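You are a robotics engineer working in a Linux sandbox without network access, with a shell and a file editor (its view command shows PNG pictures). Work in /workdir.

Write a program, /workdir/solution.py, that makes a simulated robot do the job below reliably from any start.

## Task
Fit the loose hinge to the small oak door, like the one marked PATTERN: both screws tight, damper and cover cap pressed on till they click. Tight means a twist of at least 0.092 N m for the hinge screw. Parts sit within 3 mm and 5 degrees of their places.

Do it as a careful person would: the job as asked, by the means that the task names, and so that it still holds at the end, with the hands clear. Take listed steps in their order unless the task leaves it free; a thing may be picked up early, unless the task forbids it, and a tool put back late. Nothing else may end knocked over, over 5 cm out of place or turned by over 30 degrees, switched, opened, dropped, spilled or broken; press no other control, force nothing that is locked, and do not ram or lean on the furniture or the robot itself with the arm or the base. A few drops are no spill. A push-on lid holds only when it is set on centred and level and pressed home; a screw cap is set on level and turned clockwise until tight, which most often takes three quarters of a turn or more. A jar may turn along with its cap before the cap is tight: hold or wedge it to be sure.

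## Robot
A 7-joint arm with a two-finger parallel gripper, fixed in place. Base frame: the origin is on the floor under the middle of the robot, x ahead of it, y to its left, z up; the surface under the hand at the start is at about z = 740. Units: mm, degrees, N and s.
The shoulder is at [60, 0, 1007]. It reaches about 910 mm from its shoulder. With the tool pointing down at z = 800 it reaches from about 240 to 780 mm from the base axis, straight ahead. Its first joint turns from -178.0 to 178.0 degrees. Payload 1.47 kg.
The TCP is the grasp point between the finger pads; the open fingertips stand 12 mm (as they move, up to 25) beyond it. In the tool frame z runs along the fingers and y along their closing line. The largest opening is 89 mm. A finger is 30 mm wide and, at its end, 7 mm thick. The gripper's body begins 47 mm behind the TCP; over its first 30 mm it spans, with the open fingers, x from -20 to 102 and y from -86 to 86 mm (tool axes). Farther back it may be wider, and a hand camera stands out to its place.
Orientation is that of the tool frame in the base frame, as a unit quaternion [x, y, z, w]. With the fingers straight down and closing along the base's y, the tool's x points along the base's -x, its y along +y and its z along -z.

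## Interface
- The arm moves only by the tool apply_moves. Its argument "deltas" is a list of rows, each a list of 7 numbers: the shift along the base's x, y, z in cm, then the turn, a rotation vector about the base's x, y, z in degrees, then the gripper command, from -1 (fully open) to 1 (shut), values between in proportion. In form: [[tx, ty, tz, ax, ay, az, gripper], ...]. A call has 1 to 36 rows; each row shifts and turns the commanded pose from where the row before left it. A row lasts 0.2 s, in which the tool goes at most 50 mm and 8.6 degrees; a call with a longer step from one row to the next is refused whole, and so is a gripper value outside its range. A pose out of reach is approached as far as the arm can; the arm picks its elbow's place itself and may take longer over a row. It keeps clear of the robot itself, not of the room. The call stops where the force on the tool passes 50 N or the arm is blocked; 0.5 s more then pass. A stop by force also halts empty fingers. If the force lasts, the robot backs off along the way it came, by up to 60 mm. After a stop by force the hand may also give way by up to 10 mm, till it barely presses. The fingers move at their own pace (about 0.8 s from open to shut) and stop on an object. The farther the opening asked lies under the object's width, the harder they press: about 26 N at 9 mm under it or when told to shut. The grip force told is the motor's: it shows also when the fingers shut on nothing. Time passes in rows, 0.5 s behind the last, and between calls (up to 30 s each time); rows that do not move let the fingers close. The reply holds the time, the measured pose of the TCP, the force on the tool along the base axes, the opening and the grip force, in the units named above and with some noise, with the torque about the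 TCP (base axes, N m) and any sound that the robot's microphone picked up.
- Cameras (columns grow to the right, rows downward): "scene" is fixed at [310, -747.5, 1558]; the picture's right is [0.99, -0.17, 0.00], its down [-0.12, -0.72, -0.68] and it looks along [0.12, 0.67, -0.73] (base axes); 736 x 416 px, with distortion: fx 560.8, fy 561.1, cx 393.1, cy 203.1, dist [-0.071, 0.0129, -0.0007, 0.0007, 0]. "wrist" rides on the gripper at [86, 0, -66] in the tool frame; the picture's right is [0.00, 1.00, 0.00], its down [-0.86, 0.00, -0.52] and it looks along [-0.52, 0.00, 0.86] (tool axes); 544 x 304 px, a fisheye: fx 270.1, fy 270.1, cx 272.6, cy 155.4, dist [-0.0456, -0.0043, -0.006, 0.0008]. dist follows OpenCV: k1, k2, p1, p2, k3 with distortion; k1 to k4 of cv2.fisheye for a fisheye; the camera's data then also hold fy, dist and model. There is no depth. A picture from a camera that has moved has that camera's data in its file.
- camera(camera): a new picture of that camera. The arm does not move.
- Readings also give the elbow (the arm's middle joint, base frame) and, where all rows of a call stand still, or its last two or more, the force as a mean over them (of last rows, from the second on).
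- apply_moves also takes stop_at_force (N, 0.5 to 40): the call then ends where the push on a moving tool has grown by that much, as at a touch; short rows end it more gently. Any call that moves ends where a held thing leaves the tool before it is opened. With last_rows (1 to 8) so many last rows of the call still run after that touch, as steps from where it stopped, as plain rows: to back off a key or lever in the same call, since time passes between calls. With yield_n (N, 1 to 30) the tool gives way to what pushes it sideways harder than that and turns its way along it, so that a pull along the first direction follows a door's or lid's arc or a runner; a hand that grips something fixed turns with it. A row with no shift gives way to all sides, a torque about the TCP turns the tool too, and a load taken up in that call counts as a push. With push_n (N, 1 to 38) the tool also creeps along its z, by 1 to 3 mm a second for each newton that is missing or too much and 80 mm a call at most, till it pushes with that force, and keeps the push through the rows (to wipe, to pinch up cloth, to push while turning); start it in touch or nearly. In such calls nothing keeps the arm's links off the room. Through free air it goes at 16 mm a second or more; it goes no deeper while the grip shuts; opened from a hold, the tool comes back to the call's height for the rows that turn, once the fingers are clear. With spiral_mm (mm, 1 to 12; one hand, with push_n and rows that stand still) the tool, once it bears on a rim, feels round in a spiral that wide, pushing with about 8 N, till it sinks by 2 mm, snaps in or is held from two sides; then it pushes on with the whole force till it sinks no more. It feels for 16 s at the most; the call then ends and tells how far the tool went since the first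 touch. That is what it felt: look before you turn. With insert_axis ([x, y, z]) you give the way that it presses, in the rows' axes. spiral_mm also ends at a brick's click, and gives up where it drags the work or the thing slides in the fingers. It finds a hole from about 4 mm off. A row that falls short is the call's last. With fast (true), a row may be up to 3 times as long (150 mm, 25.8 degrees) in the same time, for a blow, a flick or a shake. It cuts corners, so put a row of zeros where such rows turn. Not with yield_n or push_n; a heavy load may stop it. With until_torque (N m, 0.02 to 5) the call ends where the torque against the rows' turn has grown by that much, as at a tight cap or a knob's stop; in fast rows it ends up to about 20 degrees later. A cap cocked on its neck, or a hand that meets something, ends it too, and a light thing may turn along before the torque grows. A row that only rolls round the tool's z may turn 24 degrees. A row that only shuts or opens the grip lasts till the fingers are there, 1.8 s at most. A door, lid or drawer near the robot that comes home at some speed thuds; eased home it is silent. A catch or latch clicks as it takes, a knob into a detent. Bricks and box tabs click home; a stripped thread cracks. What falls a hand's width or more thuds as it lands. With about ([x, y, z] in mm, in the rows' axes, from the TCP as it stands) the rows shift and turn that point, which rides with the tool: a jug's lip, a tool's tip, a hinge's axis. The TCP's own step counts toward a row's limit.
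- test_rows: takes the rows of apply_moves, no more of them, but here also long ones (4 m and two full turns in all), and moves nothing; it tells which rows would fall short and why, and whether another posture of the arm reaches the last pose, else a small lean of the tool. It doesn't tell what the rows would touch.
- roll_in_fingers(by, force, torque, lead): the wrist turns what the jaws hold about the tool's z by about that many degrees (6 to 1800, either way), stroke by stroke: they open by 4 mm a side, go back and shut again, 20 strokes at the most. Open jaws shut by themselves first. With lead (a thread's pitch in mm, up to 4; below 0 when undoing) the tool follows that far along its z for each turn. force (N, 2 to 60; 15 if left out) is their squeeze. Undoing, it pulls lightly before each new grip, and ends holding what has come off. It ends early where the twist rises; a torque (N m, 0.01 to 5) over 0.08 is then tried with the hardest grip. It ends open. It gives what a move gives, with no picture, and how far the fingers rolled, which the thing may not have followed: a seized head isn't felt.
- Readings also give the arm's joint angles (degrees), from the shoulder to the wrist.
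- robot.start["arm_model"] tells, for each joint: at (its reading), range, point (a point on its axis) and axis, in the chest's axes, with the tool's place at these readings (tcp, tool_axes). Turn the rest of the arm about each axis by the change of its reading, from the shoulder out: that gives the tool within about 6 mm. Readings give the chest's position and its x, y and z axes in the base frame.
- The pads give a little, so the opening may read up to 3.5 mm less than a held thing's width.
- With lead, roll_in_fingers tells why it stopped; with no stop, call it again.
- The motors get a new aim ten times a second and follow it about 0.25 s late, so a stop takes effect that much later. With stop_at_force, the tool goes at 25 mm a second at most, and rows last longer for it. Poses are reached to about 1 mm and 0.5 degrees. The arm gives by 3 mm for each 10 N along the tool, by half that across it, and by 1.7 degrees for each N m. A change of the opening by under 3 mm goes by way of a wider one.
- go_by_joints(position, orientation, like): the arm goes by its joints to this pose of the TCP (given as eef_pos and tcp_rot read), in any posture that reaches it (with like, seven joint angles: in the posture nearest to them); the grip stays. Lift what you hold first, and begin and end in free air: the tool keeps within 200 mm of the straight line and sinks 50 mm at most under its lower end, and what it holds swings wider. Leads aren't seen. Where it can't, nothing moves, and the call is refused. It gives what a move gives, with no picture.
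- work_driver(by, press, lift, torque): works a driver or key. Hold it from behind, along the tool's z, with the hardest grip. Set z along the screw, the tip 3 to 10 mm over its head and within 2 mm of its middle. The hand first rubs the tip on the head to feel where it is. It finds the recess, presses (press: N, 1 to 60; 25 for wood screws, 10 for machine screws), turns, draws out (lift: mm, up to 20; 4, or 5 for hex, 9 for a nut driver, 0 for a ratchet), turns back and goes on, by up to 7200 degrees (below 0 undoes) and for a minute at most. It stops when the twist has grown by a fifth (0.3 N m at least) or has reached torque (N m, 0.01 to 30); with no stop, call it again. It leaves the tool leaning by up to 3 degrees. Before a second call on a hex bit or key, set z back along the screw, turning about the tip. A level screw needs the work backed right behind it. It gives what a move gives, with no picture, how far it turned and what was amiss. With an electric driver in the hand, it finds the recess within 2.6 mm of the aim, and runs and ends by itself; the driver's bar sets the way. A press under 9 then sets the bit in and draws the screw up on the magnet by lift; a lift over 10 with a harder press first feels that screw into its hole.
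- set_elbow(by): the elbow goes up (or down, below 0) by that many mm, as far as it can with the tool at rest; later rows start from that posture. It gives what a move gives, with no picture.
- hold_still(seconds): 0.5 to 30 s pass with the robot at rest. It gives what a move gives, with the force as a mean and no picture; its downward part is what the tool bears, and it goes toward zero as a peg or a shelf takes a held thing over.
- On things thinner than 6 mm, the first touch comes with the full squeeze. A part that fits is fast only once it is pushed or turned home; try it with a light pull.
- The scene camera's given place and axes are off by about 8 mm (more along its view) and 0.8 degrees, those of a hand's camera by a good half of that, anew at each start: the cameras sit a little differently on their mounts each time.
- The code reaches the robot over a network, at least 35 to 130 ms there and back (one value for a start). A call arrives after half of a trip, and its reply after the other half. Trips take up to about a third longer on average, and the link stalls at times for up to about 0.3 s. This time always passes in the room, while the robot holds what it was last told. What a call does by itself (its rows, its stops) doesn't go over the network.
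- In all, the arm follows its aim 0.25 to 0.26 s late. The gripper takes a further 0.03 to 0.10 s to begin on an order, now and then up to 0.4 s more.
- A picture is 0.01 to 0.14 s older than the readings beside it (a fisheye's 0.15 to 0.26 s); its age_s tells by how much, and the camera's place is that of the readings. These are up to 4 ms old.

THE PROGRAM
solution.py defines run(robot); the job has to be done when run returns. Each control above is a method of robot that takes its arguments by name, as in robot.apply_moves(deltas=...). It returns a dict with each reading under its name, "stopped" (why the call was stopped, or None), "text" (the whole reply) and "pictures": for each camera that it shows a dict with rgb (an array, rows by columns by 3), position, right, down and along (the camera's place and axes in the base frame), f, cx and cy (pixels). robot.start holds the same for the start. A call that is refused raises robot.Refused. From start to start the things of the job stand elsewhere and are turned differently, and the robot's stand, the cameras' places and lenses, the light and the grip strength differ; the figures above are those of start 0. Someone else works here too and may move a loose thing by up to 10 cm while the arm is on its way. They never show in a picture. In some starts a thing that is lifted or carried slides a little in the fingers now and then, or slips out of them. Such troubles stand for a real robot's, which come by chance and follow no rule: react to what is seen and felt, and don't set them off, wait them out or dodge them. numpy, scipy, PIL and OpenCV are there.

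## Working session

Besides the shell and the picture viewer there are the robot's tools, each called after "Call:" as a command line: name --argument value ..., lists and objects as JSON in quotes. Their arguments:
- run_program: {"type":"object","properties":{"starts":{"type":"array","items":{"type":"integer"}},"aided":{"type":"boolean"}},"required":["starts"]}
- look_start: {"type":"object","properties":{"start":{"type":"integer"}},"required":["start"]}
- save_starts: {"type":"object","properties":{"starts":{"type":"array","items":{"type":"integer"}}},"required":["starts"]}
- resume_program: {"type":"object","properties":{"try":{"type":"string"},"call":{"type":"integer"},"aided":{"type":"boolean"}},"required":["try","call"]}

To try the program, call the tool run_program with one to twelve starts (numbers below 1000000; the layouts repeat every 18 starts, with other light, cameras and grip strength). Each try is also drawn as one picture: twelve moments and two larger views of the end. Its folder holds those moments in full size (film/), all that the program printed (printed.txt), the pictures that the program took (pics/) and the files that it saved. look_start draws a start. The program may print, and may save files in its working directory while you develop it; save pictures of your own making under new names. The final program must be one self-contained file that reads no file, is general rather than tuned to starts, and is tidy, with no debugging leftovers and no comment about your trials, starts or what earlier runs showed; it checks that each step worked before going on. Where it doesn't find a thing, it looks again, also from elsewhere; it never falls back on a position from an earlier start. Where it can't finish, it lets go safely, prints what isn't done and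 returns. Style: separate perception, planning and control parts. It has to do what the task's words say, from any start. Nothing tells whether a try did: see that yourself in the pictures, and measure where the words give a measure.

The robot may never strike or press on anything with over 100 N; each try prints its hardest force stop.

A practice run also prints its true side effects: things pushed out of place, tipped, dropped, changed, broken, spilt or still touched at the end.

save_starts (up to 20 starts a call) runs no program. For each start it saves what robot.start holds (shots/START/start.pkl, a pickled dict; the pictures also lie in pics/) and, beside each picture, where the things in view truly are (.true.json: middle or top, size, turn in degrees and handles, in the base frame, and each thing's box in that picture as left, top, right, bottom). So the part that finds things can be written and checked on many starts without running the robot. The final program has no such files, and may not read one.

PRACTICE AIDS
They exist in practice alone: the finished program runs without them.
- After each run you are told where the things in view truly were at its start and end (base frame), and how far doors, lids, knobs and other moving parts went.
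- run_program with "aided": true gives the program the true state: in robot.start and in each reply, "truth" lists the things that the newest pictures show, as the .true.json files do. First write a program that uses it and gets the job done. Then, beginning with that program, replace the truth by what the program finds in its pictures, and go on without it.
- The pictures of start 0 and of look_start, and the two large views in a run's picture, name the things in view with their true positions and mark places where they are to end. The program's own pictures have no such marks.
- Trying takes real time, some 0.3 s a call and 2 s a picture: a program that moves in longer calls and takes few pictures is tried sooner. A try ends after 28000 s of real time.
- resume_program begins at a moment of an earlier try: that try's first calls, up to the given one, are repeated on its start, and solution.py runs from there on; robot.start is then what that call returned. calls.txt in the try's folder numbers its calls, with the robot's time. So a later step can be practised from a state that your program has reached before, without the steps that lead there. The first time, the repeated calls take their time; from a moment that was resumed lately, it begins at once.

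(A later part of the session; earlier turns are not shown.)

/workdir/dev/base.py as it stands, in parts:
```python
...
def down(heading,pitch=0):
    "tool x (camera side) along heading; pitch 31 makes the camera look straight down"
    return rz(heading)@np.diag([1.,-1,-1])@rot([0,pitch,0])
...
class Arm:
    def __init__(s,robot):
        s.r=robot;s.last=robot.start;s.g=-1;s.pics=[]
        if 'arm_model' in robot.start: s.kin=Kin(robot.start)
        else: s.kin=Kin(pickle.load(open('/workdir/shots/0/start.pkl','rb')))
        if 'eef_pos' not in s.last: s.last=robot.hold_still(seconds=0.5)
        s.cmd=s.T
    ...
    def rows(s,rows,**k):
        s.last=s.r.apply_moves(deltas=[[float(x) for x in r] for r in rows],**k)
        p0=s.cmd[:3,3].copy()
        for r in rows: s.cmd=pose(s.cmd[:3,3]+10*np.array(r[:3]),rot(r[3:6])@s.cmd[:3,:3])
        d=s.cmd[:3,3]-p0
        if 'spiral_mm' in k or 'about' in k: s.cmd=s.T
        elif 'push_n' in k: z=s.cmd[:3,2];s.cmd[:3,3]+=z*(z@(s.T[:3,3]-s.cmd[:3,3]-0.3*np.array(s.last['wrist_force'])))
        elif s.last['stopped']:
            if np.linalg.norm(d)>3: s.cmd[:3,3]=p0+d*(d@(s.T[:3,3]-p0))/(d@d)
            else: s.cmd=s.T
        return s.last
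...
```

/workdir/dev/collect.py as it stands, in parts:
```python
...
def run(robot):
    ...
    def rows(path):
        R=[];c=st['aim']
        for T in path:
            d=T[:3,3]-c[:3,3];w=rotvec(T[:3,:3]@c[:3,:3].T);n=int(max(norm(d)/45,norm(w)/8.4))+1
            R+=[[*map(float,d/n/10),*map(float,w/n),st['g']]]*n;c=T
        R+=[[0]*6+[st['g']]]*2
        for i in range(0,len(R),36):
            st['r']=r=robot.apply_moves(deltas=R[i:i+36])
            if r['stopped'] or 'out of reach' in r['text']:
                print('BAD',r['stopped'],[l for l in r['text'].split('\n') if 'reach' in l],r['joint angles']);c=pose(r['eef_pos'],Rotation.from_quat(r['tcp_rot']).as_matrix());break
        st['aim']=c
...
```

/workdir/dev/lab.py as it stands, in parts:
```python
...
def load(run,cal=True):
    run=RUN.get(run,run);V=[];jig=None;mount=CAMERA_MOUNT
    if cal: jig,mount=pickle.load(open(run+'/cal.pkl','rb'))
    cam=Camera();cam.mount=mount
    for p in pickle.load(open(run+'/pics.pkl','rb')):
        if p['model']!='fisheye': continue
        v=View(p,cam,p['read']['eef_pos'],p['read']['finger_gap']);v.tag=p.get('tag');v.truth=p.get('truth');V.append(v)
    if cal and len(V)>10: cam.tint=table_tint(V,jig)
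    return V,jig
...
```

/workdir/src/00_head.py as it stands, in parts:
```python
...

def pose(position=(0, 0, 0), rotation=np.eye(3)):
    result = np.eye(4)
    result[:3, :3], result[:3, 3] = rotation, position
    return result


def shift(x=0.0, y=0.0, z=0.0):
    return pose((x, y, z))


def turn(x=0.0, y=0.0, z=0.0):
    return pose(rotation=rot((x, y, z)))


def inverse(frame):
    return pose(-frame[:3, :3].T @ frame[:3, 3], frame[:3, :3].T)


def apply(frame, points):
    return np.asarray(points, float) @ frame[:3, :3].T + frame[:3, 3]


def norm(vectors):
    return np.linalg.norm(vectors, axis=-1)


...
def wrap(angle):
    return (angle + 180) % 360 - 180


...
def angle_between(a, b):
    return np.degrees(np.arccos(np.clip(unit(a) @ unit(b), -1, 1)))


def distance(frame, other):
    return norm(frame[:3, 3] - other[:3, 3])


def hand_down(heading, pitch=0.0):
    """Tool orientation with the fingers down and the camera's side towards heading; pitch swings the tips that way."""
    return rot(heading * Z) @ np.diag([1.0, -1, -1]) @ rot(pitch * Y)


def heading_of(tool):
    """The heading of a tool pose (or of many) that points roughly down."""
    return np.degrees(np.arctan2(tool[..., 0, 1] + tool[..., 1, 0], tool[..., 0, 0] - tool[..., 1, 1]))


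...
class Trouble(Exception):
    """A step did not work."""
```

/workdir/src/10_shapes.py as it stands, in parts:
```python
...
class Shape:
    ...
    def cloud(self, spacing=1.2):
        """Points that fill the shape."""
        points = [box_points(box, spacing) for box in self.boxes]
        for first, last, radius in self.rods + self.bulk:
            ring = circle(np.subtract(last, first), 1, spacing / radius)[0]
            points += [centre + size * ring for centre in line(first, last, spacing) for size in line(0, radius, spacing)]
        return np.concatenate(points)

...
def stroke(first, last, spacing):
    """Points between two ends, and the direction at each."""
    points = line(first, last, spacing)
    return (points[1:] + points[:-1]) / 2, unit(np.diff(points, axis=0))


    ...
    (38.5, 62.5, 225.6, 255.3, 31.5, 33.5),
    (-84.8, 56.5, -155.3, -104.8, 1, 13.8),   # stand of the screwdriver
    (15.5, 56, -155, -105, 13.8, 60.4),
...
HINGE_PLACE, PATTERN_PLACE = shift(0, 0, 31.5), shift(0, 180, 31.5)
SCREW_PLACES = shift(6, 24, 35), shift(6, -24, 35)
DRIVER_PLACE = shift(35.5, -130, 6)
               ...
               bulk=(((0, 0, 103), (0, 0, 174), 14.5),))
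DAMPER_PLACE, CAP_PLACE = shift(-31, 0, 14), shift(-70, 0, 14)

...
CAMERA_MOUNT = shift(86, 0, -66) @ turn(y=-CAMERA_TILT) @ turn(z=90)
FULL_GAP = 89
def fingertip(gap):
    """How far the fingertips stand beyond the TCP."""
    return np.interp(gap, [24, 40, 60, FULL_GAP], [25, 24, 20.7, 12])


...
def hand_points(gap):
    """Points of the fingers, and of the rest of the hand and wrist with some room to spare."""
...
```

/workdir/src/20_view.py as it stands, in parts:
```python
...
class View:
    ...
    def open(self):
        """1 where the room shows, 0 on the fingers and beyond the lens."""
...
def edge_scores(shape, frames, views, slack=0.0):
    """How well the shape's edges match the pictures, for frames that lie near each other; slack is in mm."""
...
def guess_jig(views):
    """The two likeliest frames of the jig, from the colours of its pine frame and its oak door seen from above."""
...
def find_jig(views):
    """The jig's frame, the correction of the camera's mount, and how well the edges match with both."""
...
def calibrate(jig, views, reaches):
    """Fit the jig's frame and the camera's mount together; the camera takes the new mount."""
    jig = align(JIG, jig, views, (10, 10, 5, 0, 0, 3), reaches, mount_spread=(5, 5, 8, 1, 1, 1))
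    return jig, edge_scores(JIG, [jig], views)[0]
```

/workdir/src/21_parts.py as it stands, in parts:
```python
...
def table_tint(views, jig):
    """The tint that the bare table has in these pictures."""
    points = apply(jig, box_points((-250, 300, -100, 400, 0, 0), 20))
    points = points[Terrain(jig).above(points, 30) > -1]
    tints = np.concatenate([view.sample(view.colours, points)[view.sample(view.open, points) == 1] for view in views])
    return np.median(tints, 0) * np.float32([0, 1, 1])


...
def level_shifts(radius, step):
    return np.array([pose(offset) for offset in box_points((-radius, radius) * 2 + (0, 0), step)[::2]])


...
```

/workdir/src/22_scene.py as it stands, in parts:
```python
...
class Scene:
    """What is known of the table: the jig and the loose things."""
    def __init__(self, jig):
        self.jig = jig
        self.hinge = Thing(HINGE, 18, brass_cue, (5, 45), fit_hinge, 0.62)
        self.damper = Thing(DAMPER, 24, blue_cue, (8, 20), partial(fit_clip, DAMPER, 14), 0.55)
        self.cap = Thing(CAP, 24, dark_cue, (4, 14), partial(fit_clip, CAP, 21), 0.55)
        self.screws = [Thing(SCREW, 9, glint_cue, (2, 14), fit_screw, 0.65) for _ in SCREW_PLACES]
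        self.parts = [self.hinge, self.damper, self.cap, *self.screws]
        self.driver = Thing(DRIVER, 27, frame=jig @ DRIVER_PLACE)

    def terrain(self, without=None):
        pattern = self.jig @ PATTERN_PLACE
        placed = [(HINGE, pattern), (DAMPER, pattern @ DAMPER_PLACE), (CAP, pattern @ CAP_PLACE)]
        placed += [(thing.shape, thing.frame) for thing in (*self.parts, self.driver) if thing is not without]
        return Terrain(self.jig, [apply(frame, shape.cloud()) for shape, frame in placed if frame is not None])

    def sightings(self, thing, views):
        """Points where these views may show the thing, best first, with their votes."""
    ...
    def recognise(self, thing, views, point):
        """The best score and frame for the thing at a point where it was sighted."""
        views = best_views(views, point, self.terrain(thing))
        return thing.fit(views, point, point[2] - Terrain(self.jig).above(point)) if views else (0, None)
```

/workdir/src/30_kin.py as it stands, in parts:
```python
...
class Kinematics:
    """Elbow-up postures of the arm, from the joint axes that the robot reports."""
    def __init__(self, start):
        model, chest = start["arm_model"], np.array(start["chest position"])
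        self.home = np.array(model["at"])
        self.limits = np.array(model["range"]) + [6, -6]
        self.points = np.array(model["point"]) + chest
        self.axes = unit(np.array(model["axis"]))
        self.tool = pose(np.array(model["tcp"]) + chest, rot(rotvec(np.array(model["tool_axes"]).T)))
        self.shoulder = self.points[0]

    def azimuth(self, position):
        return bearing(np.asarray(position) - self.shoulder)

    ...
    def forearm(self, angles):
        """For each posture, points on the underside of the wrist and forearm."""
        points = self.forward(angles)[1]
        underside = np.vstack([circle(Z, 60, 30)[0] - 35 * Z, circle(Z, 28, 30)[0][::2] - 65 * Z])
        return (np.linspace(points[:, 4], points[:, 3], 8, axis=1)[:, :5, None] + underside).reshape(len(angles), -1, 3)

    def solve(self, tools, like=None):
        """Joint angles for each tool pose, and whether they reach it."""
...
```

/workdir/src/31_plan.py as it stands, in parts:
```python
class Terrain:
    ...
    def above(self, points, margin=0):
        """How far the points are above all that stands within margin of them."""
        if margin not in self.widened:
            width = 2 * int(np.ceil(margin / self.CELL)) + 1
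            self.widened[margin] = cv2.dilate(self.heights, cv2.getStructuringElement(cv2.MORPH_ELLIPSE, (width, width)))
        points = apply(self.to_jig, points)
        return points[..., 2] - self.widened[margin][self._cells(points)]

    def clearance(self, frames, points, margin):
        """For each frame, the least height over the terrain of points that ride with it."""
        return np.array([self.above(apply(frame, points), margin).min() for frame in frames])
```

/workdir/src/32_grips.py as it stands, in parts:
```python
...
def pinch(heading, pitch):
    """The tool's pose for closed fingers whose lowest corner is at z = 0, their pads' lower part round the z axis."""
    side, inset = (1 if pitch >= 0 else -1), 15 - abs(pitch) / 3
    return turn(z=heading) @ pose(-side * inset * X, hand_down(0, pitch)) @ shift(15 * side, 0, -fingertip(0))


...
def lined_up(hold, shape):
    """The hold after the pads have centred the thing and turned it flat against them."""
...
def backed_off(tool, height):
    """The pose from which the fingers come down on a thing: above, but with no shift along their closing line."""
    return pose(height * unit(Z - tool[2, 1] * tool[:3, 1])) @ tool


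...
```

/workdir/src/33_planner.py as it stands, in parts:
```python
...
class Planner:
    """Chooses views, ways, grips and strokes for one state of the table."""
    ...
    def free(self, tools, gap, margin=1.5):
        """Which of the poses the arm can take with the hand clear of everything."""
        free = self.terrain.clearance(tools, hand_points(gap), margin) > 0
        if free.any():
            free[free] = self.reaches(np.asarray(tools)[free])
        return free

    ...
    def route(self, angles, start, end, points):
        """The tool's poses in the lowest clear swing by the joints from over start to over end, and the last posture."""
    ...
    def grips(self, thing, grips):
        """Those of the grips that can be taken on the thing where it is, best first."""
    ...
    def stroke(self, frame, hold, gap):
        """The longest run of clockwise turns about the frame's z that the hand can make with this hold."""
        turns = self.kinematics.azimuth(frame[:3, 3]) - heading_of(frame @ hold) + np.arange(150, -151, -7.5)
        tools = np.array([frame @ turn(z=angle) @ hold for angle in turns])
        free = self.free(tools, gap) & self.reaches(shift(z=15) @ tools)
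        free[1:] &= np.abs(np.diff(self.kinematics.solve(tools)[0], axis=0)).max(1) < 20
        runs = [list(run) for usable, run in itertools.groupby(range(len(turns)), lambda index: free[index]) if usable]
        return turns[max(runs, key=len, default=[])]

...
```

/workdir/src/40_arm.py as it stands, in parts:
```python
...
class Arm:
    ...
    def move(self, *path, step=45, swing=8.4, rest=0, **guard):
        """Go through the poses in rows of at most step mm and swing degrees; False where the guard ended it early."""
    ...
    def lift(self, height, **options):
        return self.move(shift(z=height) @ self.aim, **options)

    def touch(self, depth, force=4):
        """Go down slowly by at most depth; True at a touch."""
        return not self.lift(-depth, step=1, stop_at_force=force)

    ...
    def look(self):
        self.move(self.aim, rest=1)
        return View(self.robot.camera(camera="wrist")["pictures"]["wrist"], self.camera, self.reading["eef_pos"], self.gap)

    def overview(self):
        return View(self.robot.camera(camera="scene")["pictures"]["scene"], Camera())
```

```bash
cd /workdir && cat > t.py <<'E'
exec(open('dev/lab.py').read())
for L,hold,gap in ((3,pose(130 * Z, hand_down(0,45)) @ shift(z=-10),27),(3,shift(z=-1.5)@pinch(0,20),14),(7,shift(z=3)@pinch(0,20),9)):
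    V,jig=load(L);st=pickle.load(open(f'shots/{L}/start.pkl','rb'))
    K=Kinematics(st);S=Scene(jig);S.hinge.frame=jig@HINGE_PLACE
    P=Planner(K,S.terrain(S.driver if gap==27 else None))
    frame=jig@SCREW_PLACES[1]
    rel=np.arange(105,-106,-7.5);turns=K.azimuth(frame[:3,3])-heading_of(frame@hold)+rel
    tools=np.array([frame@turn(z=a)@hold for a in turns]);q,ok=K.solve(tools)
    for r,a,o,c,f in zip(rel,q,ok,P.terrain.clearance(tools,hand_points(gap),1.5),P.terrain.above(K.forearm(q),12).min(1)): print(L,r,a.round(),o,round(c,1),round(f))
E
python t.py
```

```text
3 105.0 [  15.   75.   23.   20.   16.   99. -109.] False 110.9 254
3 97.5 [  15.   75.   25.   20.   17.   95. -103.] False 110.8 252
3 90.0 [ 15.  75.  26.  20.  18.  91. -98.] False 105.5 250
3 82.5 [ 15.  76.  26.  20.  18.  87. -93.] False 105.5 250
3 75.0 [ 18.  80.  17.  10.  28.  87. -87.] False 105.5 233
3 67.5 [ 19.  63.   4.  41.  43.  72. -92.] True 105.5 283
3 60.0 [ 19.  54.   5.  57.  45.  61. -91.] True 110.6 283
3 52.5 [ 20.  48.   5.  67.  47.  51. -89.] True 110.9 280
3 45.0 [ 21.  45.   6.  74.  49.  42. -85.] True 110.9 277
3 37.5 [ 23.  42.   6.  80.  50.  34. -80.] True 110.9 264
3 30.0 [ 24.  40.   7.  84.  49.  25. -74.] True 110.9 239
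3 22.5 [ 25.  39.   8.  88.  46.  17. -66.] True 110.9 202
3 15.0 [ 27.  38.   9.  91.  38.  10. -52.] True 110.9 191
3 7.5 [ 28.  38.   7.  94.  22.   4. -29.] True 110.9 177
3 0.0 [33. 37.  0. 95.  0.  2. -0.] True 110.9 170
3 -7.5 [ 37.  38.  -7.  94. -22.   4.  29.] True 110.9 182
3 -15.0 [ 39.  38.  -9.  91. -38.  10.  52.] True 110.6 191
3 -22.5 [ 40.  39.  -8.  88. -46.  17.  66.] True 110.6 202
3 -30.0 [ 41.  40.  -7.  84. -49.  25.  74.] True 105.5 201
3 -37.5 [ 43.  42.  -6.  80. -50.  34.  81.] True 105.5 207
3 -45.0 [ 44.  44.  -6.  75. -49.  42.  85.] True 105.5 211
3 -52.5 [ 45.  48.  -5.  67. -47.  51.  89.] True 105.5 214
3 -60.0 [ 46.  54.  -5.  57. -45.  61.  91.] True 105.5 218
3 -67.5 [ 47.  63.  -4.  41. -43.  72.  92.] True 110.9 218
3 -75.0 [ 48.  77. -17.  15. -28.  85.  89.] False 110.9 204
3 -82.5 [ 51.  76. -26.  20. -18.  87.  93.] False 110.9 208
3 -90.0 [ 51.  75. -25.  20. -18.  91.  98.] False 110.9 219
3 -97.5 [ 50.  75. -24.  20. -17.  95. 103.] False 110.9 211
3 -105.0 [ 50.  75. -23.  20. -17.  99. 109.] False 108.3 212
3 105.0 [  25.   79.   11.   20.    7.   85. -110.] False 0.5 180
3 97.5 [  24.   79.   12.   20.    7.   83. -103.] False 0.5 178
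3 90.0 [ 24.  79.  12.  20.   7.  81. -97.] False 0.5 175
3 82.5 [ 24.  79.  13.  20.   7.  79. -90.] False -0.3 173
3 75.0 [ 26.  84.   9.  12.  11.  81. -83.] False -0.3 186
3 67.5 [ 25.  76.   8.  27.  12.  71. -77.] False -0.3 184
3 60.0 [ 27.  72.   2.  35.  18.  66. -71.] False 0.5 183
3 52.5 [ 27.  66.   2.  46.  17.  58. -65.] True 0.5 180
3 45.0 [ 28.  63.   2.  53.  17.  53. -58.] True 0.5 177
3 37.5 [ 28.  60.   2.  57.  15.  48. -50.] True 0.5 174
3 30.0 [ 29.  58.   2.  61.  13.  44. -41.] True 0.5 171
3 22.5 [ 30.  57.   1.  64.  11.  41. -31.] True 0.5 169
3 15.0 [ 31.  56.   1.  66.   7.  39. -21.] True 0.5 167
3 7.5 [ 32.  56.   1.  67.   4.  38. -11.] True 0.5 163
3 0.0 [33. 56. -0. 67.  0. 37. -0.] True -32.9 162
3 -7.5 [34. 56. -1. 67. -4. 38. 11.] True -32.9 163
3 -15.0 [35. 56. -1. 66. -7. 39. 21.] True -32.9 164
3 -22.5 [ 35.  57.  -1.  64. -11.  41.  31.] True -32.9 165
3 -30.0 [ 36.  58.  -2.  61. -13.  44.  41.] True -32.9 158
3 -37.5 [ 37.  60.  -2.  58. -15.  48.  50.] True -32.9 159
3 -45.0 [ 38.  63.  -2.  53. -17.  53.  58.] True 0.5 160
3 -52.5 [ 38.  66.  -2.  46. -17.  58.  65.] True 0.5 160
3 -60.0 [ 39.  72.  -2.  35. -18.  66.  72.] False 0.5 158
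3 -67.5 [ 40.  76.  -8.  27. -12.  71.  77.] False 0.5 156
3 -75.0 [ 40.  84.  -8.  12. -11.  81.  83.] False 0.5 146
3 -82.5 [ 41.  79. -12.  20.  -7.  79.  90.] False 0.5 154
3 -90.0 [ 41.  79. -12.  20.  -8.  81.  97.] False 0.5 156
3 -97.5 [ 41.  79. -12.  20.  -7.  83. 104.] False 0.5 158
3 -105.0 [ 41.  79. -11.  20.  -7.  85. 110.] False 0.5 160
7 105.0 [ -25.   28.    2.  108.   22.   55. -126.] True -59.6 211
7 97.5 [ -26.   26.    2.  110.   24.   51. -121.] True -82.1 209
7 90.0 [ -26.   25.    2.  113.   26.   48. -116.] True -23.9 206
7 82.5 [ -26.   23.    3.  116.   28.   44. -110.] True -63.3 204
7 75.0 [ -25.   22.    3.  119.   30.   40. -104.] True -63.3 187
7 67.5 [-25.  21.   3. 121.  31.  37. -98.] True 5.0 185
7 60.0 [-24.  19.   3. 123.  33.  33. -92.] True 5.0 182
7 52.5 [-24.  18.   3. 126.  34.  29. -85.] True 5.0 179
7 45.0 [-23.  18.   4. 128.  34.  25. -78.] True 5.0 175
7 37.5 [-22.  17.   4. 129.  33.  21. -69.] True 4.2 172
7 30.0 [-21.  16.   4. 131.  31.  18. -60.] True 4.2 168
7 22.5 [-20.  16.   4. 133.  28.  14. -48.] True 5.0 194
7 15.0 [-19.  16.   3. 134.  21.  12. -34.] True 5.0 189
7 7.5 [-18.  16.   2. 135.  12.  10. -18.] True 5.0 186
7 0.0 [-17.  16.   0. 135.   0.   9.  -0.] True 5.0 185
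7 -7.5 [-15.  16.  -2. 135. -12.  10.  18.] True 5.0 186
7 -15.0 [-14.  16.  -3. 134. -21.  12.  34.] True 5.0 189
7 -22.5 [-13.  16.  -4. 133. -28.  14.  48.] True 5.0 194
7 -30.0 [-12.  16.  -4. 131. -31.  18.  60.] True 5.0 198
7 -37.5 [-11.  17.  -4. 129. -33.  21.  69.] True -28.4 186
7 -45.0 [-10.  18.  -4. 128. -34.  25.  78.] True -28.4 175
7 -52.5 [-10.  18.  -3. 126. -34.  29.  85.] True -28.4 179
7 -60.0 [ -9.  19.  -3. 123. -33.  33.  92.] True -28.4 182
7 -67.5 [ -8.  21.  -3. 121. -31.  37.  98.] True -28.4 185
7 -75.0 [ -8.  22.  -3. 119. -30.  40. 104.] True -28.4 202
7 -82.5 [ -8.  23.  -3. 116. -28.  44. 110.] True 5.0 204
7 -90.0 [ -7.  25.  -2. 113. -26.  48. 115.] True 5.0 206
7 -97.5 [ -8.  26.  -2. 111. -24.  51. 121.] True 5.0 209
7 -105.0 [ -8.  28.  -2. 108. -22.  55. 126.] True 5.0 216
```

```bash
cd /workdir && sed -i 's/axis=0)).max(1) < 20/axis=0)).max(1) < 45/' src/33_planner.py && cat > dev/ed.py <<'E'
def sub(f,a,b):
    import glob
    f=glob.glob(f'/workdir/src/{f}_*.py')[0] if f.isdigit() else f
    s=open(f).read();assert s.count(a)==1,(f,s.count(a),a);open(f,'w').write(s.replace(a,b))
def between(f,a,b,new):
    "replace from the start of a up to the start of b (None: end of file)"
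    import glob
    f=glob.glob(f'/workdir/src/{f}_*.py')[0] if f.isdigit() else f
    s=open(f).read();assert s.count(a)==1,(f,s.count(a),a);i=s.index(a);j=len(s) if b is None else s.index(b,i+1)
    open(f,'w').write(s[:i]+new+s[j:])
E
python - <<'E'
exec(open('/workdir/dev/ed.py').read())
sub('22','fit_hinge, 0.62','fit_hinge, 1.2');sub('22','14), 0.55','14), 1.2');sub('22','21), 0.55','21), 1.25');sub('22','fit_screw, 0.65','fit_screw, 1.4')
sub('22','''if views else (0, None)

''','''if views else (0, None)

    def examine(self, thing, views, near):
        """The evidence that close views give for the thing near a point, and its frame."""
        for point, vote in self.sightings(thing, views):
            if norm((point - near)[:2]) < 25:
                score, frame = self.recognise(thing, views, point)
                return score + vote, frame
        return 0, None

''')
E
cat > src/41_worker.py <<'E'
SURVEY_SPOTS = ((-190, -170), (-190, 90), (-190, 330), (20, 350), (220, 320), (220, 60), (90, -170))
SEARCH = [np.zeros(3)] * 2 + [radius * rot(angle * Z) @ X for radius in (1, 2, 3) for angle in (0, 180, 90, 270, 45, 225, 135, 315)]


class Worker:
    """Looks for things, picks them up, carries them and puts them down."""

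    def __init__(self, robot):
        self.arm, self.kinematics = Arm(robot), Kinematics(robot.start)
        self.scene = self.held = self.hold = None
        self.failed_grips = set()

    def planner(self, without=None):
        return Planner(self.kinematics, self.scene.terrain(without or self.held))

    def travel(self, tool):
        points = hand_points(self.arm.gap)
        if self.held:
            points = np.vstack([points, apply(inverse(self.hold), self.held.shape.cloud(8))])
        swing, posture = self.planner().route(self.arm.reading["joint angles"], self.arm.aim, tool, points)
        self.arm.move(swing[0])
        self.arm.swing(swing, posture)
        self.arm.move(tool)

    def look_at(self, point, reach, count, twist=0):
        views = []
        for tool in self.planner().views(point, reach, count, twist):
            self.travel(tool)
            self.arm.grip(FULL_GAP)
            views.append(self.arm.look())
        return views

    def survey(self, twist=0):
        return [view for x, y in SURVEY_SPOTS for view in self.look_at(apply(self.scene.jig, (x, y, 25)), 290, 1, twist)]

    def get_bearings(self):
        """Find the jig, calibrate the hand's camera on it, and see roughly where the parts are."""
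        views = []
        for attempt in range(4):
            self.scene = Scene(guess_jig([self.arm.overview(), *views])[attempt % 2])
            self.arm.camera.mount = CAMERA_MOUNT
            views = self.look_at(apply(self.scene.jig, (20, 70, 45)), 340, 4, 10 * attempt)
            jig, score = find_jig(views) if views else (None, 0)
            if score > 0.7:
                break
        else:
            raise Trouble("the door in its jig was not found")
        self.scene = Scene(jig)
        views += self.survey()
        self.arm.camera.tint = table_tint(views, jig)
        close = self.look_at(apply(jig, (-10, 20, 33)), 170, 3)
        self.scene = Scene(calibrate(jig, views + close, (3, 2, 1.5, 1, 1))[0])
        for thing in self.scene.parts:
            for point, _ in self.scene.sightings(thing, views)[:1]:
                thing.frame = self.scene.recognise(thing, views, point)[1]

    def leads(self, thing):
        """Points at which to look for the thing: where it was last seen, round about there, then all over the table."""
        if thing.frame is not None:
            yield thing.middle
            around = self.look_at(thing.middle, 300, 4)
            yield from (point for point, _ in self.scene.sightings(thing, around)[:3])
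        for twist in (0, 20):
            views = self.look_at(apply(self.scene.jig, (20, 70, 45)), 300, 3, twist) + self.survey(twist)
            yield from (point for point, _ in self.scene.sightings(thing, views)[:5])

    def locate(self, thing):
        """Measure in close views where the thing is."""
        best = (0, None)
        for point in self.leads(thing):
            views = self.look_at(point, 185 if thing is self.scene.hinge else 160, 3)
            best = max(best, self.scene.examine(thing, views, point), key=score_of)
            if best[0] > thing.sure:
                break
        if best[0] < 0.75 * thing.sure:
            raise Trouble(f"the {thing.shape.name} was not found")
        thing.frame = best[1]

    def choose(self, thing, grips, suits=lambda hold: True):
        """The best grip that has not failed yet and whose hold suits what is to follow, or None."""
        possible = self.planner(thing).grips(thing, grips)
        return next((grip for grip in possible if grip not in self.failed_grips and suits(grip.hold)), None)

    def pick(self, thing, grip):
        arm, tool = self.arm, thing.frame @ grip.hold
        arm.grip(thing.width + grip.spare)
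        self.travel(backed_off(tool, grip.hover))
        if not self.scene.shows(thing, arm.look()):
            raise Trouble(f"the {thing.shape.name} is no longer where it was")
        arm.move(tool, step=4, stop_at_force=6)
        if distance(arm.tool, tool) < 4:
            arm.grip(0)
        if abs(arm.gap - thing.width) > 2:
            self.failed_grips.add(grip)
            raise Trouble(f"the fingers did not get hold of the {thing.shape.name}")
        self.held, self.hold = thing, lined_up(inverse(thing.frame) @ arm.tool, thing.shape)
        arm.lift(grip.hover, step=8)

    def release(self, spare=10, hover=HOVER):
        self.held.frame = self.arm.tool @ inverse(self.hold)
        self.arm.grip(self.arm.gap + spare)
        self.held = self.hold = None
        self.arm.move(backed_off(self.arm.aim, hover))

    def bring(self, frame):
        """Carry the held thing to a frame, and see there how it sits in the fingers."""
        self.travel(frame @ self.hold)
        self.hold = fit_hold(self.held.shape, self.hold, self.arm.look())

    def lower(self, frame, start, force):
        """Lower the held thing from start mm over a frame until it bears; returns how far above the frame it stopped."""
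        goal = frame @ self.hold
        self.arm.lift(max(0, goal[2, 3] + start - self.arm.aim[2, 3]))
        self.arm.move(shift(z=start) @ goal, step=10)
        self.arm.touch(start + 3 + force / 3, force)
        return self.arm.tool[2, 3] - goal[2, 3]

    def insert(self, frame, start, force, slack):
        """Lower the held thing into a frame; where it stops short by more than slack, try again a little aside."""
        for offset in SEARCH:
            if self.lower(frame @ pose(offset), start, force) < slack:
                return
        raise Trouble(f"the {self.held.shape.name} does not go in")

    def recover(self):
        raise


E
cat > src/23_hold.py <<'E'
def fit_hold(shape, hold, view):
    return hold


E
python - <<'E'
exec(open('/workdir/dev/ed.py').read())
sub('22','''        return 0, None

''','''        return 0, None

    def shows(self, thing, view):
        return edge_scores(thing.shape, level_shifts(1, 0.5) @ thing.frame, [view], 0.3).max() > 0.2

''')
E
cat > src/50_job.py <<'E'
LEAD, THREAD, RECESS = 2.0, 10, 3   # the screw's advance in a turn, its way in, and the depth of its cross
HEAD = 2                            # from the middle of the screw's head to its top
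TIGHT = 0.25                        # N m, with a good margin over what the hinge screw needs


def helix(frame, turns, hold, push=0.0, floor=-np.inf):
    """Tool poses that turn a screw in from its frame, pressing on by push mm but sinking no lower than floor."""
    return [frame @ shift(z=max(floor, LEAD * (angle - turns[0]) / 360 - push)) @ turn(z=angle) @ hold for angle in turns]


class Job:
    """The steps of fitting the hinge. Each checks its own result and may be run again after a Trouble."""

    def __init__(self, worker):
        self.worker, self.arm, self.scene = worker, worker.arm, worker.scene
        self.holes = [self.scene.jig @ place for place in SCREW_PLACES]
        self.proud = {}

    def fetch(self, thing, grips, suits):
        self.worker.locate(thing)
        grip = self.worker.choose(thing, grips, suits) if thing.upright else None
        if grip is None:
            raise Trouble("no grip")
        self.worker.pick(thing, grip)

    def fits_at(self, thing, frame):
        """A test of whether a hold lets the hand put the thing in that frame and open there."""
        planner = self.worker.planner(thing)
        return lambda hold: planner.free([frame @ hold, shift(z=HOVER) @ frame @ hold], thing.width + 10).all()

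    def seat_hinge(self):
        worker, hinge, place = self.worker, self.scene.hinge, self.scene.jig @ HINGE_PLACE
        self.fetch(hinge, HINGE_GRIPS, self.fits_at(hinge, place))
        worker.bring(shift(z=HOVER) @ place)
        worker.insert(place, 15, 8, 2)
        worker.release()
        worker.locate(hinge)
        if distance(hinge.frame, place) > 2.5 or angle_between(hinge.frame[:3, 0], place[:3, 0]) > 2.5:
            raise Trouble("the hinge does not sit square in its hole")

    def start_screw(self, screw, hole):
        worker, planner, mouth = self.worker, self.worker.planner(screw), shift(z=THREAD) @ hole
        self.fetch(screw, SCREW_GRIPS, lambda hold: len(planner.stroke(mouth, hold, 18)) > 5)
        turns = planner.stroke(mouth, worker.hold, 18)
        worker.bring(shift(z=14) @ mouth @ turn(z=turns[0]))
        worker.insert(mouth @ turn(z=turns[0]), 6, 3, 1.5)
        self.arm.move(*helix(mouth, turns, worker.hold, push=1.5))
        worker.release(8, 14)
        self.proud[screw] = THREAD - LEAD * np.ptp(turns) / 360

    def finger_stroke(self, screw, hole):
        """The most upright hold, just clear of the flange, with which the fingers can turn the screw, and its turns."""
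        planner = self.worker.planner(screw)
        holds = [shift(z=-1.3) @ pinch(0, pitch) for pitch in range(0, 31, 5)]
        strokes = [planner.stroke(hole, hold, 15) for hold in holds]
        best = np.argmax([len(turns) * 0.85 ** index for index, turns in enumerate(strokes)])
        if len(strokes[best]) < 3:
            raise Trouble("the fingers cannot turn the screw there")
        return holds[best], strokes[best]

    def run_down(self, screw, hole):
        """Turn the started screw in with the fingers, as deep as they get it."""
        arm, (hold, turns) = self.arm, self.finger_stroke(screw, hole)
        upright = hold[2, 2] < -0.9999
        swing, least = (20, -0.5) if upright else (8.4, 2.5)
        turns = turns[::2] if upright else turns
        ready = hole @ turn(z=turns[0]) @ hold
        self.worker.travel(shift(z=THREAD + 8) @ ready)
        for _ in range(5):
            proud = self.proud[screw]
            while proud > max(least, self.proud[screw] - 5):
                height = max(0, proud - (2.7 if upright else 5))
                arm.grip(15)
                arm.move(shift(z=height) @ ready)
                arm.grip(0)
                arm.move(*helix(shift(z=height) @ hole, turns, hold, 1, -height), swing=swing)
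                arm.grip(15)
                arm.move(*[shift(z=height + 2) @ hole @ turn(z=angle) @ hold for angle in turns[::-1]], swing=swing)
                proud -= LEAD * np.ptp(turns) / 360
            arm.move(shift(z=THREAD + 8) @ ready)
            arm.grip(3)
            arm.touch(THREAD + 8)
            tips = inverse(hole) @ arm.tool @ shift(z=fingertip(0))
            self.proud[screw] = tips[:3, 3] @ tips[:3, 2] / tips[2, 2] - HEAD
            print("proud", self.proud[screw], "expected", proud)
            arm.move(shift(z=THREAD + 8) @ ready)
            screw.frame = shift(z=self.proud[screw]) @ hole
            if self.proud[screw] < least + 1.7:
                return
        raise Trouble("the screw does not go down")

    def set_screw(self, index):
        screw, hole = self.scene.screws[index], self.holes[index]
        if screw not in self.proud:
            self.start_screw(screw, hole)
        self.run_down(screw, hole)

    def drive(self, screw, hole):
        """Turn the screw with the held screwdriver until the twist says that it is tight."""
        worker, arm, bottom = self.worker, self.arm, shift(z=HEAD - RECESS) @ hole
        turns = worker.planner().stroke(bottom, worker.hold, 27)
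        turns = turns[max(0, len(turns) // 2 - 6):][:13]
        worker.bring(shift(z=14) @ bottom @ turn(z=turns[0]))
        for offset in SEARCH:
            for _ in range(30):
                axis = bottom @ pose(offset)
                height = worker.lower(axis @ turn(z=turns[0]), self.proud[screw] + RECESS + 3, 4)
                print("driver height", height, self.proud[screw])
                tight = not arm.move(*helix(shift(z=height) @ axis, turns, worker.hold, 3), swing=2.5, until_torque=TIGHT)
                height = (arm.tool - axis @ worker.hold)[2, 3]
                print("after", height, tight, arm.reading["torque"])
                if tight or not -0.7 < height < self.proud[screw] + RECESS / 2:
                    break
                self.proud[screw] = height
            if tight:
                arm.lift(14)
                return
        raise Trouble("the screwdriver does not find the screw's cross")

    def tighten(self):
        worker, driver, planner = self.worker, self.scene.driver, self.worker.planner(self.scene.driver)
        grip = worker.choose(driver, DRIVER_GRIPS, lambda hold: all(len(planner.stroke(hole, hold, 27)) > 13 for hole in self.holes))
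        worker.pick(driver, grip)
        for screw, hole in zip(self.scene.screws, self.holes):
            self.drive(screw, hole)
        stand = self.scene.jig @ DRIVER_PLACE
        worker.bring(shift(z=66) @ stand)
        worker.insert(stand, 60, 5, 5)
        worker.release(18, 66)

    def clip_on(self, clip, grips, place):
        worker, hinge = self.worker, self.scene.hinge
        if clip is self.scene.damper:
            worker.locate(hinge)
        place = hinge.frame @ place
        self.fetch(clip, grips, self.fits_at(clip, place))
        worker.bring(shift(z=HOVER) @ place)
        for offset in SEARCH:
            height = worker.lower(place @ pose(offset), 11, 20)
            print("clip height", height, self.arm.clicked)
            if self.arm.clicked:
                break
        worker.release()

    def steps(self):
        return [("seat the hinge", self.seat_hinge),
                ("set the first screw", partial(self.set_screw, 0)),
                ("set the second screw", partial(self.set_screw, 1)),
                ("tighten the screws", self.tighten),
                ("press the damper on", partial(self.clip_on, self.scene.damper, DAMPER_GRIPS, DAMPER_PLACE)),
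                ("press the cover cap on", partial(self.clip_on, self.scene.cap, CAP_GRIPS, CAP_PLACE))]
E
sed -i 's/shift(-31, 0, 14), shift(-70, 0, 14)/shift(-31, 0, 12.6), shift(-70, 0, 12.6)/' src/10_shapes.py
cat > dev/hooks.py <<'E'
# development hooks, exec'd after the sources
import pickle,time,os,traceback
np.set_printoptions(precision=2,suppress=True,linewidth=200)
DEV=dict(call=0,pics=[],truth={},worker=None,job=None,log=None,t0=time.time(),last=None,verbose=False)
def show(T): return np.r_[T[:3,3],Rotation.from_matrix(T[:3,:3]).as_euler('ZYX',degrees=True)].round(1)
def inj(T): return show(inverse(DEV['worker'].scene.jig)@T)
def say(*a):
    print('[%d]'%DEV['call'],*a)
    if DEV['log']: print('####',*a,file=DEV['log'],flush=True)
class Spy:
    def __init__(s,robot): s._r=robot;DEV['log']=open('log.txt','w');s.start=dict(robot.start);s.Refused=robot.Refused
    def __getattr__(s,name):
        def call(**k):
            try: r=getattr(s._r,name)(**k)
            except s.Refused as e: say('REFUSED',name,e);raise
            DEV['call']+=1;w=DEV['worker']
            if name=='camera':
                p=dict(r['pictures'][k['camera']]);p['truth']=r.get('truth');p['read']=DEV['last'];p['call']=DEV['call']
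                p['tag']=[f.name for f in traceback.extract_stack()[-7:-2]]
                if w and w.held: p['held']=w.held.shape.name;p['hold']=w.hold
                if w and w.scene: p['frames']=[t.frame for t in w.scene.parts+[w.scene.driver]]
                DEV['pics'].append(p)
            elif 'eef_pos' in r:
                DEV['last']={a:b for a,b in r.items() if a not in('pictures','truth')}
                T=pose(r['eef_pos'],Rotation.from_quat(r['tcp_rot']).as_matrix());T=inverse(w.scene.jig)@T if w and w.scene else T
                d=np.array(k.get('deltas',[[0]*7]));ex=[l[:110] for l in r['text'].split('\n') if l.startswith(('heard','stopped','out of'))]
                txt=' '.join(map(str,(DEV['call'],r['clock'],name[:5],len(d),(d[:,:6].sum(0)*[10,10,10,1,1,1]).round(1).tolist(),{a:b for a,b in k.items() if a not in('deltas','position','orientation','like')} or '','->',T[:3,3].round(1).tolist(),'hd %.0f'%heading_of(T),'F',r['wrist_force'],'Mz',r['torque'][2],'gap',r['finger_gap'],'q',np.round(r['joint angles']).astype(int).tolist(),[e.replace("the force on the tool changed by as much as was asked; the commanded pose now lies on the","force") for e in ex] or '')))
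                print(txt,file=DEV['log'],flush=True)
                if DEV['verbose']: print(txt)
            return r
        return call
def true(name,near=None):
    key={'hinge':'loose','screw':'hinge screw','screwdriver':'driver'}.get(name,name)
    for p in DEV['pics'][::-1][:3]:
        ts=[t for t in p['truth'] or [] if key in t['name']]
        if ts:
            t=min(ts,key=lambda t:norm(t['centre']-near)) if near is not None else ts[0];J=DEV['worker'].scene.jig
            return 'true %s yaw %.0f tilt %s'%(apply(inverse(J),t['centre']).round(1),wrap(t['yaw']-show(J)[3]),t['tilt'])
    return ''
def after(cls,name,fn):
    old=getattr(cls,name) if isinstance(cls,type) else cls[name]
    def new(*a,**k):
        r=old(*a,**k);fn(r,*a,**k);return r
    setattr(cls,name,new) if isinstance(cls,type) else cls.__setitem__(name,new)
def mid(shape,fr): return apply(inverse(DEV['worker'].scene.jig)@fr,shape.middle).round(1)
after(Scene,'examine',lambda r,s,t,v,p:say('examine',t.shape.name,'at',apply(inverse(s.jig),p).round(),'%.2f'%r[0],*(() if r[1] is None else (inj(r[1]),'mid',mid(t.shape,r[1]))),true(t.shape.name,p)))
after(Scene,'shows',lambda r,s,t,v:say('shows',t.shape.name,r,'%.2f'%edge_scores(t.shape,level_shifts(1,.5)@t.frame,[v],.3).max()))
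after(Worker,'choose',lambda g,w,t,*a,**k:say('grip',t.shape.name,g and (show(g.hold@turn(x=180)),g.spare,g.cost)))
after(Worker,'lower',lambda h,w,fr,*a,**k:say('lower',w.held.shape.name,'%.1f'%h,(inverse(fr)@w.arm.tool@inverse(w.hold))[:2,3],w.arm.reading.get('heard','')))
after(globals(),'fit_hold',lambda r,sh,h,v,*a:say('hold',sh.name,'change',show(h@inverse(r)),'mid',mid(sh,v.tool@inverse(r)),true(sh.name,v.tool[:3,3])))
def checkpoint(tag):
    w,j=DEV['worker'],DEV['job'];s=w.scene
    if DEV['pics'] and DEV['pics'][-1]['call']==DEV['call']: w.arm.move(w.arm.aim,rest=1)
    things=s.parts+[s.driver]
    pickle.dump(dict(jig=s.jig,cam=vars(w.arm.camera),frames=[t.frame for t in things],kin=vars(w.kinematics),aim=w.arm.aim,opening=w.arm.opening,hold=w.hold,held=things.index(w.held) if w.held else None,
        proud={things.index(k):v for k,v in j.proud.items()} if j else {}),open('state_%d.pkl'%DEV['call'],'wb'))
    say('==',tag,'clock',w.arm.reading['clock'],'real %.0f'%(time.time()-DEV['t0']))
def restore(robot,run,call):
    st=pickle.load(open(f'/workdir/runs/{run}/state_{call}.pkl','rb'));spy=Spy(robot);spy.start['arm_model']=pickle.load(open('/workdir/shots/0/start.pkl','rb'))['arm_model']
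    w=DEV['worker']=Worker(spy);vars(w.kinematics).update(st['kin']);vars(w.arm.camera).update(st['cam']);w.scene=Scene(st['jig']);things=w.scene.parts+[w.scene.driver]
    for t,f in zip(things,st['frames']): t.frame=f
    w.arm.aim,w.arm.opening,w.hold=st['aim'],st['opening'],st['hold'];w.held=None if st['held'] is None else things[st['held']];DEV['call']=call
    j=DEV['job']=Job(w);j.proud={things[k]:v for k,v in st['proud'].items()};return w,j
def dump():
    w=DEV['worker'];pickle.dump(DEV['pics'],open('pics.pkl','wb'))
    if w.scene: pickle.dump((w.scene.jig,w.arm.camera.mount,w.arm.camera.tint),open('cal.pkl','wb'))
E
cat > dev/all.py <<'E'
import glob
for _f in sorted(glob.glob('/workdir/src/[0-9]*.py'))+['/workdir/dev/hooks.py']: exec(compile(open(_f).read(),_f,'exec'))
E
cat > solution.py <<'E'
exec(open('/workdir/dev/all.py').read())
def run(robot):
    w=DEV['worker']=Worker(Spy(robot))
    try:
        w.get_bearings();j=DEV['job']=Job(w)
        for name,step in j.steps():
            checkpoint(name);step()
    except Exception: traceback.print_exc(file=__import__('sys').stdout,limit=-3)
    checkpoint('end');dump()
E
python - <<'E'
exec(open('/workdir/dev/ed.py').read())
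sub('dev/lab.py',"if cal: jig,mount=pickle.load(open(run+'/cal.pkl','rb'))","tint=None\n    if cal: jig,mount,*tint=pickle.load(open(run+'/cal.pkl','rb'))")
sub('dev/lab.py',"if cal and len(V)>10: cam.tint=table_tint(V,jig)","if tint: cam.tint=tint[0]\n    elif cal and len(V)>10: cam.tint=table_tint(V,jig)")
sub('dev/lab.py',"v.truth=p.get('truth');","v.truth=p.get('truth');v.p=p;")
E
df -h /workdir | tail -1; du -sh runs
```

```text
/dev/vda        252G  2.1G   80G   3% /
694M	runs
```

Call:
run_program --starts '[0]' --aided true

```text
start 0: the program ran to its end; ended at 78 s after 58 calls; force stops 0; side effects: none; picture: runs/020_start0/film.png
truly, at the start (base frame, mm): loose cup hinge middle [778.0, 46.0, 752.0], turned 144.0 degrees; hinge screw middle [442.0, -249.0, 748.0], turned -101.0 degrees; hinge screw middle [452.0, -327.0, 748.0], turned 121.0 degrees; clip-on damper middle [378.0, -204.0, 750.0], turned 170.0 degrees; hinge cover cap middle [430.0, -141.0, 746.0], turned 5.0 degrees
truly, at the end (base frame, mm): loose cup hinge middle [778.0, 46.0, 752.0], turned 144.0 degrees; hinge screw middle [442.0, -249.0, 748.0], turned -101.0 degrees; hinge screw middle [452.0, -327.0, 748.0], turned 121.0 degrees; clip-on damper middle [378.0, -204.0, 750.0], turned 170.0 degrees; hinge cover cap middle [430.0, -141.0, 746.0], turned 5.0 degrees
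[48] == seat the hinge clock 61.2 real 50
[57] examine hinge at [173. 370.  13.] 1.70 [ 152.6  340.7   15.8 -123.   -13.4  -14.5] mid [173.1 370.   12.1] true [173.9 371.6  12.2] yaw 144 tilt 20
[57] grip hinge None
Traceback (most recent call last):
  File "solution.py", line 7, in run
    checkpoint(name);step()
                     ~~~~^^
  File "/workdir/src/50_job.py", line 33, in seat_hinge
    self.fetch(hinge, HINGE_GRIPS, self.fits_at(hinge, place))
    ~~~~~~~~~~^^^^^^^^^^^^^^^^^^^^^^^^^^^^^^^^^^^^^^^^^^^^^^^^
  File "/workdir/src/50_job.py", line 23, in fetch
    raise Trouble("no grip")
<run_path>.Trouble: no grip
[58] == end clock 77.6 real 61
```

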